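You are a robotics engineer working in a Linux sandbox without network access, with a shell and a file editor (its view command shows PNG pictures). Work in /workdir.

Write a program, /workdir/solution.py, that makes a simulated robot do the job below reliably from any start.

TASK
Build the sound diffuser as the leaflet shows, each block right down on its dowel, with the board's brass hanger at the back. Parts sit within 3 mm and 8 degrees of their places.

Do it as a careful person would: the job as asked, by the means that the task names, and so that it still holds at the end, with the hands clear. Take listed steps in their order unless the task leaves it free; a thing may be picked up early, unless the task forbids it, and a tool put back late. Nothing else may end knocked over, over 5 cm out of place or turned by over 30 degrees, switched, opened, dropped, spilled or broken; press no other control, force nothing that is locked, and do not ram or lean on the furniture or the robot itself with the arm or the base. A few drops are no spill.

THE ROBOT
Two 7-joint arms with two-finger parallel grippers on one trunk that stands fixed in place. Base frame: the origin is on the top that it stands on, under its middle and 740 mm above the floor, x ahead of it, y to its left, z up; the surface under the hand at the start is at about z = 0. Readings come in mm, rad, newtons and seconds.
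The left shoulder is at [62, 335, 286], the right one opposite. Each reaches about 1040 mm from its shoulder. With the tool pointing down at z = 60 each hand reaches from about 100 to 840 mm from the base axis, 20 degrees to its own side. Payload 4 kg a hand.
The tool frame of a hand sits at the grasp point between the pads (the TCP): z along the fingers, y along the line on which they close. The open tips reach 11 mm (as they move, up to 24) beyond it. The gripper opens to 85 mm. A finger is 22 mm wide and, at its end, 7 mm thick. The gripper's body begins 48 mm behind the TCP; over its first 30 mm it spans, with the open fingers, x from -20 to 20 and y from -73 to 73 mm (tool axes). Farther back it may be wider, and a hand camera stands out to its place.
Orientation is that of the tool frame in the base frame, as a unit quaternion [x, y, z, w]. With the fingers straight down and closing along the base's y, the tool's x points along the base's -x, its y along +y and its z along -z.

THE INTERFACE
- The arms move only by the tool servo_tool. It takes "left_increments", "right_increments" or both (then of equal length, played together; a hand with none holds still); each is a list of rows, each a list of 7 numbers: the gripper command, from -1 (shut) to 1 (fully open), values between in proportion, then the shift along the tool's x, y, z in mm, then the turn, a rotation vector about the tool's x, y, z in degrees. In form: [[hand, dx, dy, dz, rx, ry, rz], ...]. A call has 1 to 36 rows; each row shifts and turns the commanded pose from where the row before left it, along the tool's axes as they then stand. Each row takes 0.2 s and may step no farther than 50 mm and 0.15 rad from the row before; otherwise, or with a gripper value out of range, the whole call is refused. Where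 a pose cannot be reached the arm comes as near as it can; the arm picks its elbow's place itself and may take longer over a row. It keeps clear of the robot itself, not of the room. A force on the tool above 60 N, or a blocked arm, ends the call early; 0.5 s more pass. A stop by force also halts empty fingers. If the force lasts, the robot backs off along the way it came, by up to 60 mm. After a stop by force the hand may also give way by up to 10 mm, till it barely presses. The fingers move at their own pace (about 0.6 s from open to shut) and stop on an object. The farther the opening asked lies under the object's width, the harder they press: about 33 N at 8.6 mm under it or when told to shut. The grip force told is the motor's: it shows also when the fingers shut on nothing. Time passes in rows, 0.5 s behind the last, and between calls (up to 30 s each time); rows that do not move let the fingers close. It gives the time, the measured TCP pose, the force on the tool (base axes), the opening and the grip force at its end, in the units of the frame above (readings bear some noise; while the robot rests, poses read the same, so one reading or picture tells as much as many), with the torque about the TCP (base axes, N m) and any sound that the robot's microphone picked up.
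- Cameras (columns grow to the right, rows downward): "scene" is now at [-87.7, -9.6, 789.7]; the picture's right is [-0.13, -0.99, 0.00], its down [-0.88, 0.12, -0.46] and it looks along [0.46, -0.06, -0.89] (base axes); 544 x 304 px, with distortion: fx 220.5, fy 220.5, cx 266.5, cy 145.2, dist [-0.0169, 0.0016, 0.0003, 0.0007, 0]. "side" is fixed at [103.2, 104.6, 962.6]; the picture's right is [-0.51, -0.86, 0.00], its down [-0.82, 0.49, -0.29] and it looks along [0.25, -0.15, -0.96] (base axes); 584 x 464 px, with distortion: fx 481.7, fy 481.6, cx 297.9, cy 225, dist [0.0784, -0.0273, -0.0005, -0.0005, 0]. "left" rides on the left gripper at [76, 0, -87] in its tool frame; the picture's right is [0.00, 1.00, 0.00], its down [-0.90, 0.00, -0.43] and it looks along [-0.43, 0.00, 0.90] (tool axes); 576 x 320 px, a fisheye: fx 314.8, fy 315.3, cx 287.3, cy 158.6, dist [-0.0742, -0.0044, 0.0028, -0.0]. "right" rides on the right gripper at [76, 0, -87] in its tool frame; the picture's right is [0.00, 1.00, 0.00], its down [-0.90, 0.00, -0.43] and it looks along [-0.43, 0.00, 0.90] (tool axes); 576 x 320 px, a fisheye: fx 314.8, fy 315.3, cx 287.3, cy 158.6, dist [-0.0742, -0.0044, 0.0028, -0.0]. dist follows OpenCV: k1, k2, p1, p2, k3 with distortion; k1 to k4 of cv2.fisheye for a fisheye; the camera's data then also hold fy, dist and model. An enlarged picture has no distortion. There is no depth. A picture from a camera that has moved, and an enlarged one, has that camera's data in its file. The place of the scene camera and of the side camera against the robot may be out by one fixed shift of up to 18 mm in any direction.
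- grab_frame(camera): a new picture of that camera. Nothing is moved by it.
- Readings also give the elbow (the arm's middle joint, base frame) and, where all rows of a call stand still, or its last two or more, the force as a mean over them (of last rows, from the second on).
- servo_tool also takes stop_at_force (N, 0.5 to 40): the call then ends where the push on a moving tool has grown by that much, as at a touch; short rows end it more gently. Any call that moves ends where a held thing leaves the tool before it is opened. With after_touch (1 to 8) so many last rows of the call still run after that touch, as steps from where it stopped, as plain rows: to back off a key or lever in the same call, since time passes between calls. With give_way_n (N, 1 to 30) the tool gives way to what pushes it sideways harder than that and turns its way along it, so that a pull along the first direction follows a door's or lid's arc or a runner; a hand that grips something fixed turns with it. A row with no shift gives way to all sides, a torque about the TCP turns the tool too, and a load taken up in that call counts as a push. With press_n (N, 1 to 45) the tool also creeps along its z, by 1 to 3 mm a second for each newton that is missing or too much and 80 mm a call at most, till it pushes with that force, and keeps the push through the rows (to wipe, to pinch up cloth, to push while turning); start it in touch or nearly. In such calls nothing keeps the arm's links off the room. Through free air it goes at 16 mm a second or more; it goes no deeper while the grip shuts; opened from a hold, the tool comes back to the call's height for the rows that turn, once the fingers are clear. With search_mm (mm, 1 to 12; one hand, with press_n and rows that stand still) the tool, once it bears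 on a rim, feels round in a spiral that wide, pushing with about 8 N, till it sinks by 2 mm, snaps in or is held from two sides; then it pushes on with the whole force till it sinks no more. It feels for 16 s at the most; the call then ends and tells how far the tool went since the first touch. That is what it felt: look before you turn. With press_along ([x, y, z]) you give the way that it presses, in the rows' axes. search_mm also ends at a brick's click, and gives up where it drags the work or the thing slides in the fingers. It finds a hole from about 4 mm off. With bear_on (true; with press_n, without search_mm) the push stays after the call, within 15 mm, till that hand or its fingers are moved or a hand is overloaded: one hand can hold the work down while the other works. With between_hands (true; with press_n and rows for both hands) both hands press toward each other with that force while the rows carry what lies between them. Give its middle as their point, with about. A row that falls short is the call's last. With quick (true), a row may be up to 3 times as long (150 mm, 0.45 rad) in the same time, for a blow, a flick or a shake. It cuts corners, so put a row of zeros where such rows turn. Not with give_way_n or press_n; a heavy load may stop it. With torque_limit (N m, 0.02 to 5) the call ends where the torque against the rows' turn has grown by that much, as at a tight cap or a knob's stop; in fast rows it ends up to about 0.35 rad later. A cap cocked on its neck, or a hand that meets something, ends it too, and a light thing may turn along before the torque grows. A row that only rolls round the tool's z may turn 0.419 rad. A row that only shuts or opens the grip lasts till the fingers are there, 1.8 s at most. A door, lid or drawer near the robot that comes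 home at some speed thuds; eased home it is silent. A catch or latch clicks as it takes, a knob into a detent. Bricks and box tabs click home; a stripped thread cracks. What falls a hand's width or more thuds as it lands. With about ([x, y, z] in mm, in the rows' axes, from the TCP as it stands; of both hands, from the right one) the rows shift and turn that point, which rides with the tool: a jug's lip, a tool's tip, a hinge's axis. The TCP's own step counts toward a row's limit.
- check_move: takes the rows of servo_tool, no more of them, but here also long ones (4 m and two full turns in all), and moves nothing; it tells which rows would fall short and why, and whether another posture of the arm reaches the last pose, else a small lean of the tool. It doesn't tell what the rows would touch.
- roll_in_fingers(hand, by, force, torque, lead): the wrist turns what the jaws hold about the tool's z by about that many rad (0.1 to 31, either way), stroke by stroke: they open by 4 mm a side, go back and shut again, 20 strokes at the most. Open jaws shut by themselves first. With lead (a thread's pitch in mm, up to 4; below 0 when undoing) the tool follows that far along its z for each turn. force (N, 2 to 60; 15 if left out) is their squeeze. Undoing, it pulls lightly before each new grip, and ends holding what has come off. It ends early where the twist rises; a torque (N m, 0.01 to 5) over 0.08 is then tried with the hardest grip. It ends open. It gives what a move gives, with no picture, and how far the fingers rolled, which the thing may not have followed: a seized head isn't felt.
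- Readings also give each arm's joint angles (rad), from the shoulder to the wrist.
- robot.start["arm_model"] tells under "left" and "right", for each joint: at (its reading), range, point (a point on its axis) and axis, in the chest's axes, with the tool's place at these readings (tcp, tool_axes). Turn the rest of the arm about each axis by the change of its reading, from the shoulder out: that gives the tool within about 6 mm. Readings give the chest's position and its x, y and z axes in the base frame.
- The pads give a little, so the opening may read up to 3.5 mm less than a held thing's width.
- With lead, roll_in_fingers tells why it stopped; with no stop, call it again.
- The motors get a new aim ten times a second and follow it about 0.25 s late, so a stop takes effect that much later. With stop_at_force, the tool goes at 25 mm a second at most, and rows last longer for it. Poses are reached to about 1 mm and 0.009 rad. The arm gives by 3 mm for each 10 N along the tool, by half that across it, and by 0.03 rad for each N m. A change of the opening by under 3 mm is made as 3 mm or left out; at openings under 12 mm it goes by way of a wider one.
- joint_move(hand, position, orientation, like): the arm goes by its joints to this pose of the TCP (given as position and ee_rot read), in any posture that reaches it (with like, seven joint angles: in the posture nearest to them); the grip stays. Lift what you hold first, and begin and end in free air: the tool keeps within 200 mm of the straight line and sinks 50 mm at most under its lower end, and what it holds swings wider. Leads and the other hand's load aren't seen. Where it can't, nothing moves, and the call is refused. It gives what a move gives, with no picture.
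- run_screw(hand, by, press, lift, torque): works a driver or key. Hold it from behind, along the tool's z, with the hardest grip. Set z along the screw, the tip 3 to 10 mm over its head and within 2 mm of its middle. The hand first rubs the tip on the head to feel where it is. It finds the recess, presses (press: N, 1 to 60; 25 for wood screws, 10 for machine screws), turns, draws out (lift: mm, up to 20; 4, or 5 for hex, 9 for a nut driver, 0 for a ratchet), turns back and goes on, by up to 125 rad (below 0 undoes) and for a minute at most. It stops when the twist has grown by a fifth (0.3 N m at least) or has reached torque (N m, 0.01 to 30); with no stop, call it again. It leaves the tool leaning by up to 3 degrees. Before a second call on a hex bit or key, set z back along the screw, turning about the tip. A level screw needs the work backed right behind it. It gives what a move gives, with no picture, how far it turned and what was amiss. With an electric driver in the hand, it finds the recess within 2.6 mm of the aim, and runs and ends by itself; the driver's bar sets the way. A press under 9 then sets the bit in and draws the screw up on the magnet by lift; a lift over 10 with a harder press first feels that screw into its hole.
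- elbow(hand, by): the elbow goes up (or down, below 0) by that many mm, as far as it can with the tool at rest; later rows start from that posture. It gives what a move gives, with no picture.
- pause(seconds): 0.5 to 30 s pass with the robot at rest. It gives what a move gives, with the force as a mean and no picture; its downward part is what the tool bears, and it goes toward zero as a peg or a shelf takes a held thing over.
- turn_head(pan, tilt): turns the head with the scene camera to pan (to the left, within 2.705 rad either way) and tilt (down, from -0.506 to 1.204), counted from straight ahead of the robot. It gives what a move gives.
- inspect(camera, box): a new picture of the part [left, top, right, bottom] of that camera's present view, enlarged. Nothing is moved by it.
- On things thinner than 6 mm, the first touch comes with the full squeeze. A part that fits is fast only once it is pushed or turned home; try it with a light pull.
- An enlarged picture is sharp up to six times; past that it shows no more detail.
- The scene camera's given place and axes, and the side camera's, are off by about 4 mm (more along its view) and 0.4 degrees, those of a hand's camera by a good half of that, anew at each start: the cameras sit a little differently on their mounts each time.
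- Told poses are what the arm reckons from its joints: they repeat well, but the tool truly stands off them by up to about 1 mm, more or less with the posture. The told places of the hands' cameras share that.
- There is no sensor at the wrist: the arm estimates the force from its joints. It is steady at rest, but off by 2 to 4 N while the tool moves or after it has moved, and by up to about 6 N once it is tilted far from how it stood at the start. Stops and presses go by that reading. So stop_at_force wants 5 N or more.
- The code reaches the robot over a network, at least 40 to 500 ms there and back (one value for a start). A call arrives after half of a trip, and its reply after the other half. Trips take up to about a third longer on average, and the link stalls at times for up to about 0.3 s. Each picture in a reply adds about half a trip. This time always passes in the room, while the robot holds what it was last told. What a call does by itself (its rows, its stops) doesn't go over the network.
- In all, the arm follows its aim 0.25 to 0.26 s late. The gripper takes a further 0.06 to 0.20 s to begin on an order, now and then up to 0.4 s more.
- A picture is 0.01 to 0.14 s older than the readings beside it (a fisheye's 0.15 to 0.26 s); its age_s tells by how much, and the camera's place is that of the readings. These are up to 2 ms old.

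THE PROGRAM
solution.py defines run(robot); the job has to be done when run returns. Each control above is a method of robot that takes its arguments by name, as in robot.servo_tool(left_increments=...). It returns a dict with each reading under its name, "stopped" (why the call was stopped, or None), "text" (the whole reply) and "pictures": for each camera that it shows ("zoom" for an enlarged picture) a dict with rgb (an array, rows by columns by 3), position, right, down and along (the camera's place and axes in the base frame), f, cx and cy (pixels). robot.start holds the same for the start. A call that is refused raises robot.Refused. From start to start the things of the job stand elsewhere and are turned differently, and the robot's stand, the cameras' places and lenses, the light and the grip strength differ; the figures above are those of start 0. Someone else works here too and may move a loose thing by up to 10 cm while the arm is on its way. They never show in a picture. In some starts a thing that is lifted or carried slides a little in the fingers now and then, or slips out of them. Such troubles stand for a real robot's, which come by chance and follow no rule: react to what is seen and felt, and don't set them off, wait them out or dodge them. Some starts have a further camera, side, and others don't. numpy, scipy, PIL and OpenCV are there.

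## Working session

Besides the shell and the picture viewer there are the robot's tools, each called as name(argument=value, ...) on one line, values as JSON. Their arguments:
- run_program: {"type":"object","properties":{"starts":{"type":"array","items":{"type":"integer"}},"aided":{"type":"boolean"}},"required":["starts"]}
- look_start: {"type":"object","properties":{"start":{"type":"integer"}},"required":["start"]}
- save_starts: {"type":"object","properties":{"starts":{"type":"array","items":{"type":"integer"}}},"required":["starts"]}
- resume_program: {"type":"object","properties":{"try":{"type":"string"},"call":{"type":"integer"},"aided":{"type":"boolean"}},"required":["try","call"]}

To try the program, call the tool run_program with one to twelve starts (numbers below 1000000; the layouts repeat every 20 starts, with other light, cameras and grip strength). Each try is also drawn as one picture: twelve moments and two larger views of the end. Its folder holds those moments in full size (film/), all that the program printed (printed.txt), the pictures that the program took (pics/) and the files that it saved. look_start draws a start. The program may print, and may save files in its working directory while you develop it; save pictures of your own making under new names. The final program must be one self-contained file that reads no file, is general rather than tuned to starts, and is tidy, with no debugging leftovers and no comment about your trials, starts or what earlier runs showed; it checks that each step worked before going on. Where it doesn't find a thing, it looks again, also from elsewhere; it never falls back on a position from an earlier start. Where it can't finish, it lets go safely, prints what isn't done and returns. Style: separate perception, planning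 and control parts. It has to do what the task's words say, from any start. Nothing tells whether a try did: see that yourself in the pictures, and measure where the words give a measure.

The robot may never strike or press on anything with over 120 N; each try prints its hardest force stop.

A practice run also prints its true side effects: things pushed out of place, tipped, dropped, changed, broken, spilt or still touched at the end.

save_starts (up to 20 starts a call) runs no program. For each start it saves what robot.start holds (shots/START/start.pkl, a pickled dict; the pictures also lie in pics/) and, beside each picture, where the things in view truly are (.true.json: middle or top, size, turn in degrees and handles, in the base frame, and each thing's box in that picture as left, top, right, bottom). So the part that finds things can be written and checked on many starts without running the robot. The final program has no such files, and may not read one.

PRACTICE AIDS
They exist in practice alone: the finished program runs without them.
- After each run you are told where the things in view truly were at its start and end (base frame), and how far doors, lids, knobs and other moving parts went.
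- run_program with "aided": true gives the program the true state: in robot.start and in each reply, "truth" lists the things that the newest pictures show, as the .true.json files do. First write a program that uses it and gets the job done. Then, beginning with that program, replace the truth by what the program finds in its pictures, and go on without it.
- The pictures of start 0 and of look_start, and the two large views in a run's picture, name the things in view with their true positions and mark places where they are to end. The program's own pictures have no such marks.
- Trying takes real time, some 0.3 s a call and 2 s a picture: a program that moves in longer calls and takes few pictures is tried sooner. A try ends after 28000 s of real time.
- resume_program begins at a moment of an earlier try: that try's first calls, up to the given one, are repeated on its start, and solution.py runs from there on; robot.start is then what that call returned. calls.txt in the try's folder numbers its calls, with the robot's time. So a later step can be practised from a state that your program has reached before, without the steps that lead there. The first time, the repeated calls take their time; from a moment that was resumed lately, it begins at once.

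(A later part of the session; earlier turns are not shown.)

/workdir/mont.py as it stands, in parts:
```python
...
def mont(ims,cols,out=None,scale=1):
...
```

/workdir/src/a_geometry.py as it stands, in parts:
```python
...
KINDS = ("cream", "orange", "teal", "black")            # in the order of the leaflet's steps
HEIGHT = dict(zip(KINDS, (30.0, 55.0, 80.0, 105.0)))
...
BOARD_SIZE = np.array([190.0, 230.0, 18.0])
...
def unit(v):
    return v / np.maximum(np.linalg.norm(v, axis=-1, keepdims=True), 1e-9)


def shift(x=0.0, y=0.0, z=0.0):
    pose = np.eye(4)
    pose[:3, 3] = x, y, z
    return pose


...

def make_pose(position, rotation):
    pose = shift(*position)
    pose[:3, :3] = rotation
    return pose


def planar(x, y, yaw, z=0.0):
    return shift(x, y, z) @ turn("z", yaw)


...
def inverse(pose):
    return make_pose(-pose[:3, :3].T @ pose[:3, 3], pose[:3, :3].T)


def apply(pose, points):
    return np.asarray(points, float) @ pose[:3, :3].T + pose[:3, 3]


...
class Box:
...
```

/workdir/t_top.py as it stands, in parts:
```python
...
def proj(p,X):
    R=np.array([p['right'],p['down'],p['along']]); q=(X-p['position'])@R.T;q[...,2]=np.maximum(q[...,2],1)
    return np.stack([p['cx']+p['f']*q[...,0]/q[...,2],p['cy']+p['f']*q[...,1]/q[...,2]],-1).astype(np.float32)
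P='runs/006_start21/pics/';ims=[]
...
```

```bash
cd /workdir; cat > data.py <<'E'
import pickle,glob
def load():
    return {int(f.split('start')[1].split('/')[0]):pickle.load(open(f,'rb')) for f in sorted(glob.glob('runs/007*/data.pkl'))}
E
python -c "
from data import *;from mont import *
D=load();ims=[]
for s in (3,18,30,22):
    for t,c,z,r in D[s]['views']:
        if t in('over','R','leaf'): ims.append(z['rgb'][:,:,::-1]);print(s,t,z['f'],end=';')
mont(ims,3,'v/a.png')
ims=[]
for s in (3,18,36):
    V=[z['rgb'][:,:,::-1] for t,c,z,r in D[s]['views'] if c!='scene']
    ims+=[V[i] for i in (0,3,5,7,9)]
mont(ims,5,'v/b.png',.6)
"
```

```text
3 over 483.4;3 R 572.8;3 leaf 815.6;18 over 483.0;18 R 574.0;18 leaf 819.4;30 over 477.4;30 R 564.8;30 leaf 809.1;22 over 481.5;22 R 569.6;22 leaf 814.1;
```

View /workdir/v/a.png

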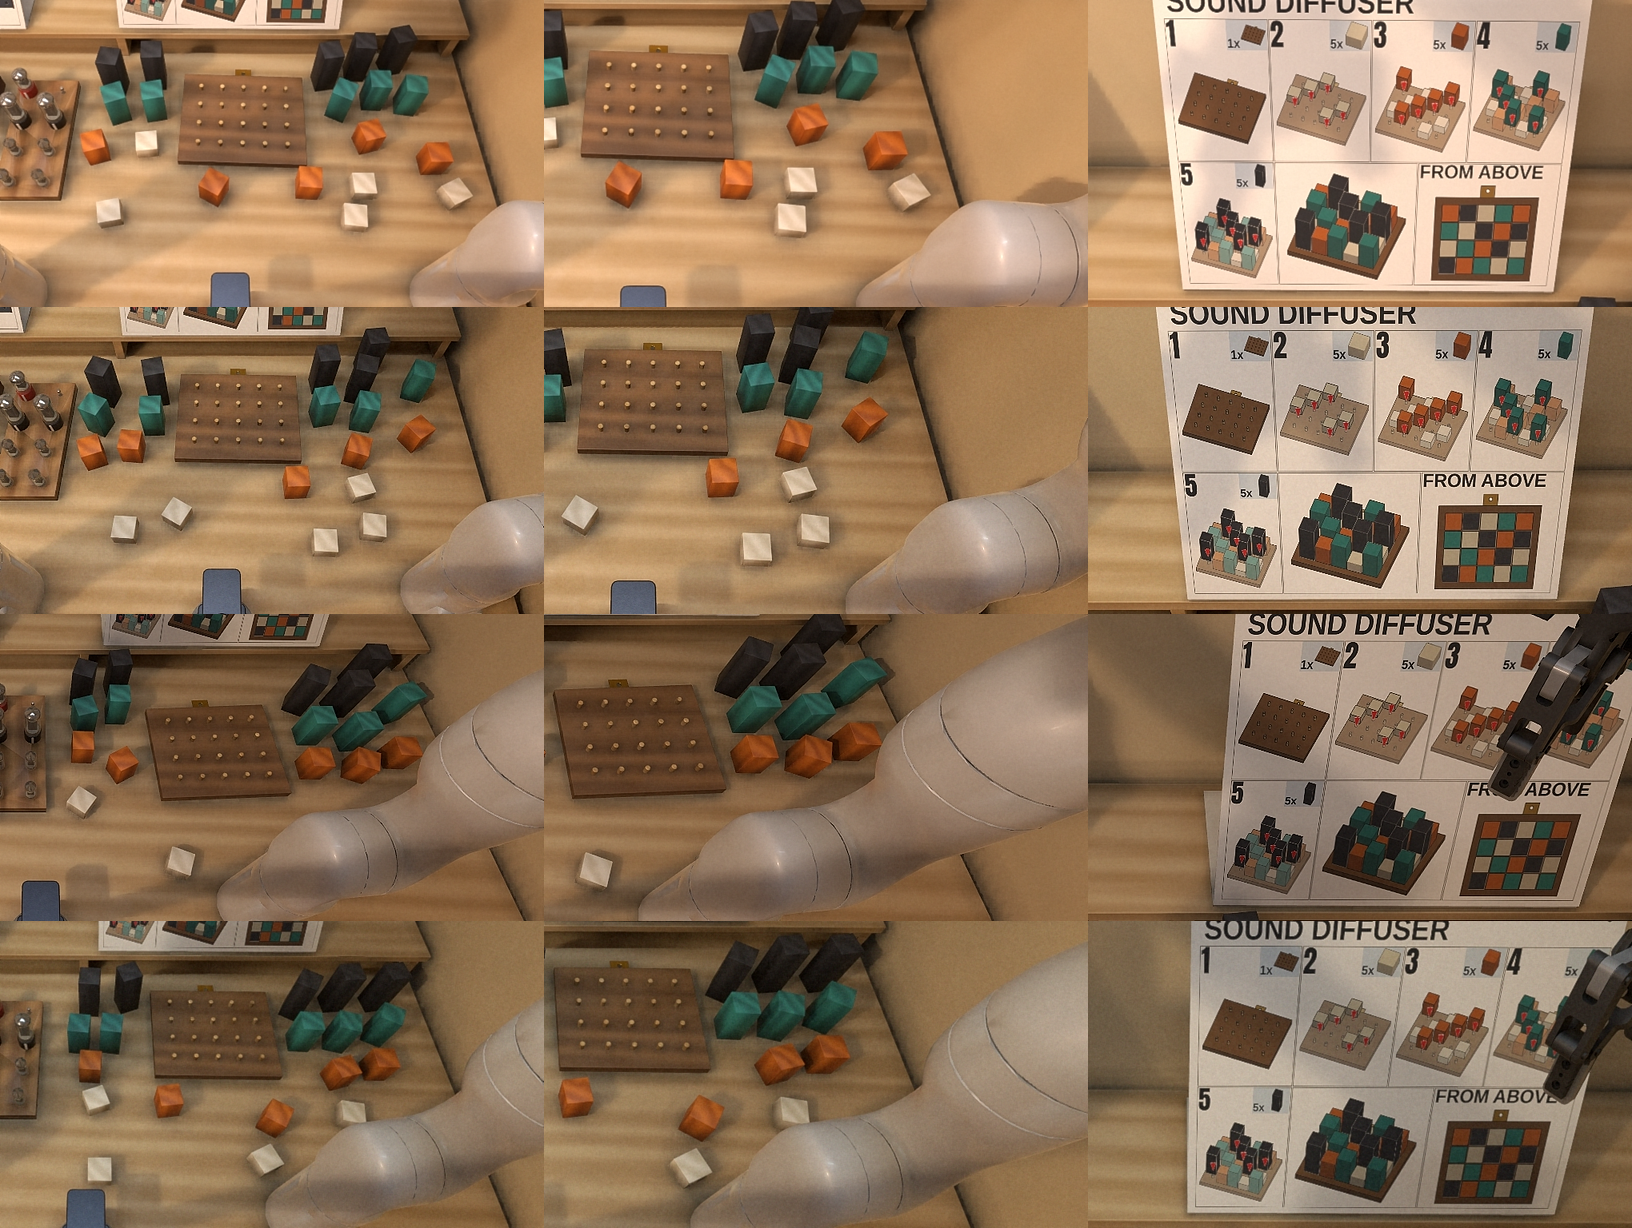

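View /workdir/v/b.png

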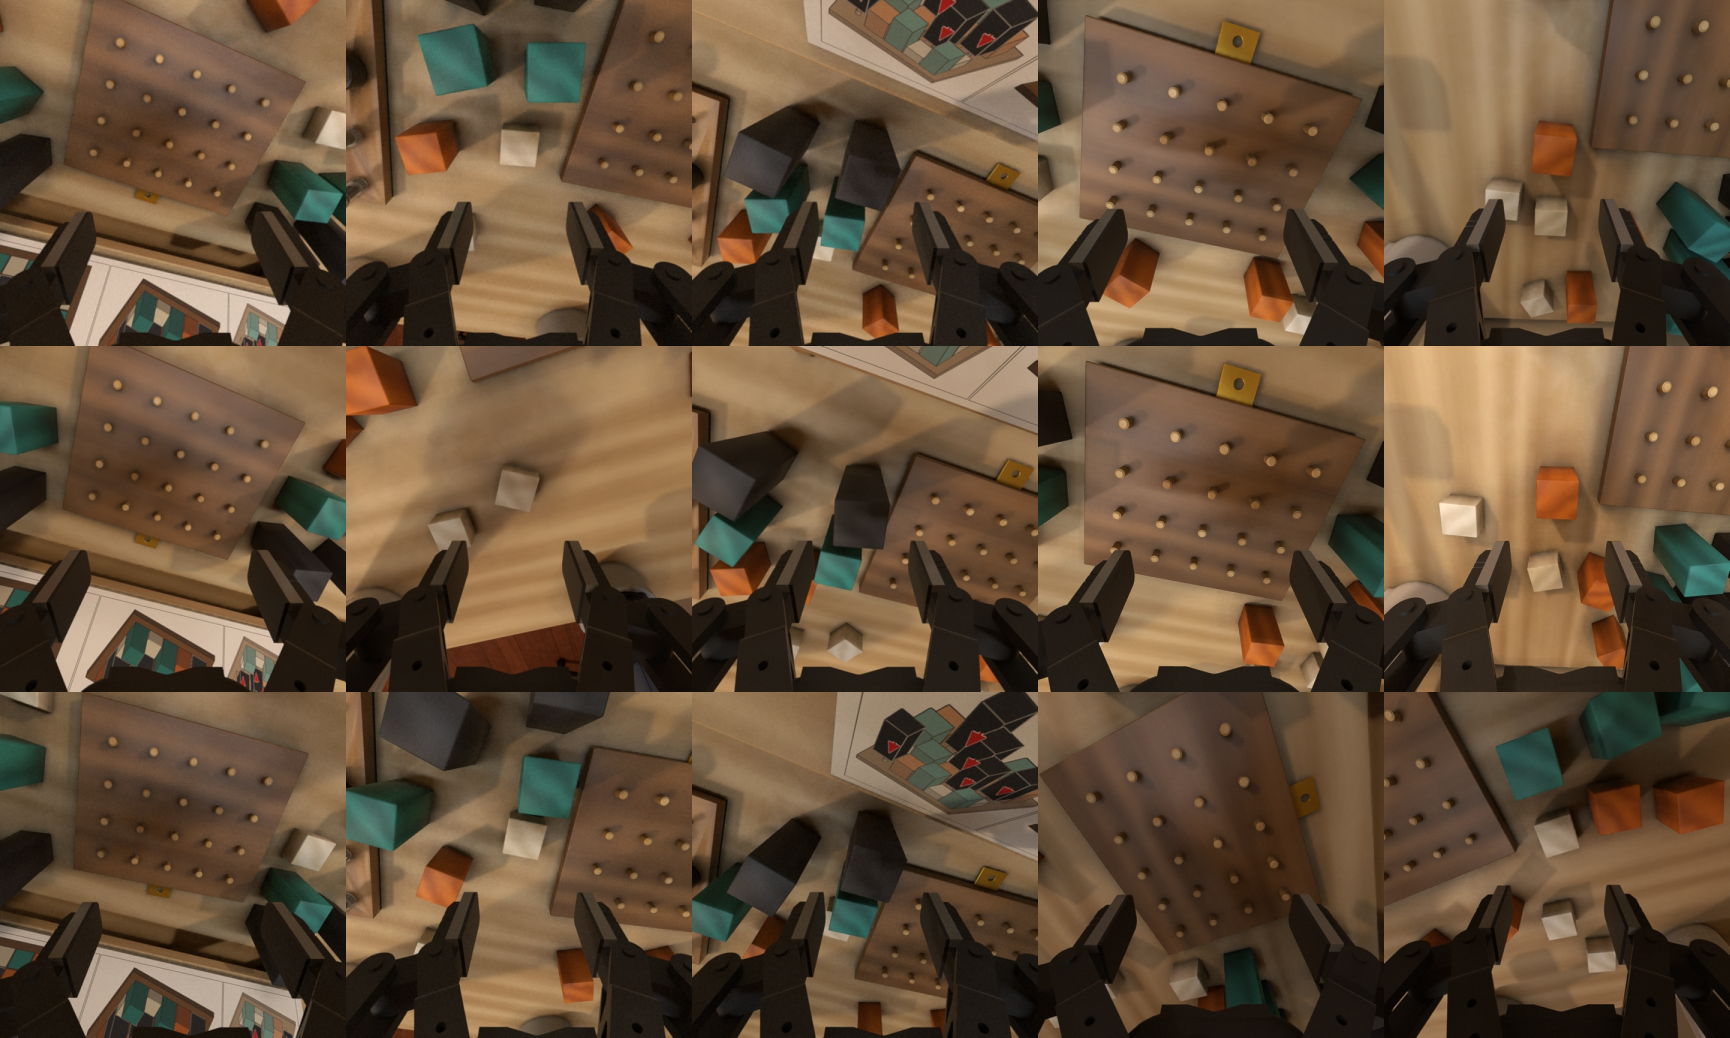

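```bash
cd /workdir; cat > t_col.py <<'E'
import sys;sys.path.insert(0,'src')
from a_geometry import *
from data import *;from mont import *
D=load()
NM={'shortest block':'cream','short block':'orange','tall block':'teal','tallest block':'black'}
def proj(p,X):
    R=np.array([p['right'],p['down'],p['along']]); q=(X-p['position'])@R.T;q[...,2]=np.maximum(q[...,2],1)
    return np.stack([p['cx']+p['f']*q[...,0]/q[...,2],p['cy']+p['f']*q[...,1]/q[...,2]],-1)
def hidden(box,o,P):
    oo=apply(inverse(box.pose),o);d=apply(inverse(box.pose),P)-oo
    h=box.half+3;t1=(-h-oo)/d;t2=(h-oo)/d
    a=np.minimum(t1,t2).max(1);b=np.maximum(t1,t2).min(1);return (a<b)&(a<1)&(a>0)
S={k:[] for k in list(KINDS)+['board','table','creamside']};rng=np.random.default_rng(0)
for s,d in D.items():
    boxes=[]
    for t in d['truth']:
        if t['name'] in NM: k=NM[t['name']];boxes.append((k,Box(planar(*t['centre'][:2],np.radians(t['yaw']),HEIGHT[k]/2),np.array([19,19,HEIGHT[k]/2]))))
        else: boxes.append(('board',Box(planar(*t['centre'][:2],np.radians(t['yaw']+90),9)@shift(-12.5),BOARD_SIZE/2)));by=t['centre'][1]
    meds={}
    for tag,c,z,r in d['views']:
        if c=='scene': continue
        im=cv2.GaussianBlur(z['rgb'].astype(np.float32),(0,0),1.)
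        items=[]
        for k,b in boxes:
            for ax in range(3):
                for sg in (1,-1):
                    P=rng.uniform(-1,1,(6,3))*(b.half-7);P[:,ax]=sg*b.half[ax];P=apply(b.pose,P)
                    if unit(z['position']-P[0])@b.pose[:3,ax]*sg>.45 and (k!='board' or ax==2): items.append((k+('side' if k=='cream' and ax<2 else ''),b,P))
        items.append(('table',None,np.c_[rng.uniform(130,520,150),rng.uniform(by-130,by+250,150),np.zeros(150)]))
        for k,b,P in items:
            ok=np.ones(len(P),bool)
            for k2,b2 in boxes:
                if b2 is not b: ok&=~hidden(b2,z['position'],P)
            uv=proj(z,P).round().astype(int);ok&=(uv[:,0]>0)&(uv[:,0]<575)&(uv[:,1]>0)&(uv[:,1]<315)
            px=im[uv[ok,1],uv[ok,0]];S[k]+=[(s,c,p) for p in px]
            if k=='table' : meds.setdefault(c,[]).append(px)
    d['med']={c:np.median(np.vstack(v),0) for c,v in meds.items()}
    z=d['views'][1][2];d['med']['scene']=np.median(z['rgb'][190:250,60:200].reshape(-1,3),0)
    print(s,{c:(np.log(m[0]/m[1]).round(2),np.log(m[1]/m[2]).round(2),int(m[1])) for c,m in d['med'].items()}.values().__repr__().replace('np.float32','').replace('np.float64',''))
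col=dict(table=(0,200,255),board=(40,70,130),cream=(255,255,255),creamside=(255,150,255),orange=(0,90,255),teal=(180,200,0),black=(255,80,0))
ims=[np.zeros((600,800,3),np.uint8) for _ in range(2)]
for im in ims:
    for v in np.arange(-1,2.1,.25): cv2.line(im,(int(200+v*300),0),(int(200+v*300),600),(60,60,60));cv2.putText(im,str(v),(int(200+v*300),590),0,.4,(255,255,255))
for v in np.arange(-.25,1.3,.25): cv2.line(ims[0],(0,int(480-v*400)),(800,int(480-v*400)),(60,60,60));cv2.putText(ims[0],str(v),(0,int(480-v*400)),0,.4,(255,255,255))
for v in range(0,256,50): cv2.putText(ims[1],str(v),(0,int(580-v*2.2)),0,.4,(255,255,255))
for k in col:
    for s,c,p in S[k]:
        l=np.log(p+8);a=l[0]-l[1];b=l[1]-l[2]
        cv2.circle(ims[0],(int(200+a*300),int(480-b*400)),0,col[k],-1)
        cv2.circle(ims[1],(int(200+(a+b)*300),int(580-p[1]*2.2)),0,col[k],-1)
mont([cv2.dilate(i,np.ones((2,2))) for i in ims],2,'v/a.png')
E
python t_col.py
```

```text
18 dict_values([((0.24), (0.36), 108), ((0.22), (0.33), 153), ((0.19), (0.32), 145)])
20 dict_values([((0.21), (0.3), 111), ((0.23), (0.33), 121), ((0.15), (0.28), 133)])
22 dict_values([((0.16), (0.24), 83), ((0.21), (0.28), 129), ((0.21), (0.34), 131)])
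25 dict_values([((0.26), (0.36), 81), ((0.22), (0.35), 123), ((0.24), (0.32), 98)])
26 dict_values([((0.24), (0.35), 108), ((0.18), (0.3), 112), ((0.16), (0.32), 121)])
28 dict_values([((0.31), (0.34), 108), ((0.21), (0.28), 132), ((0.22), (0.27), 131)])
3 dict_values([((0.25), (0.33), 95), ((0.19), (0.32), 124), ((0.23), (0.32), 160)])
30 dict_values([((0.25), (0.38), 106), ((0.22), (0.33), 110), ((0.26), (0.37), 119)])
31 dict_values([((0.23), (0.3), 97), ((0.25), (0.34), 99), ((0.23), (0.34), 114)])
36 dict_values([((0.23), (0.33), 99), ((0.25), (0.33), 84), ((0.18), (0.27), 124)])
```

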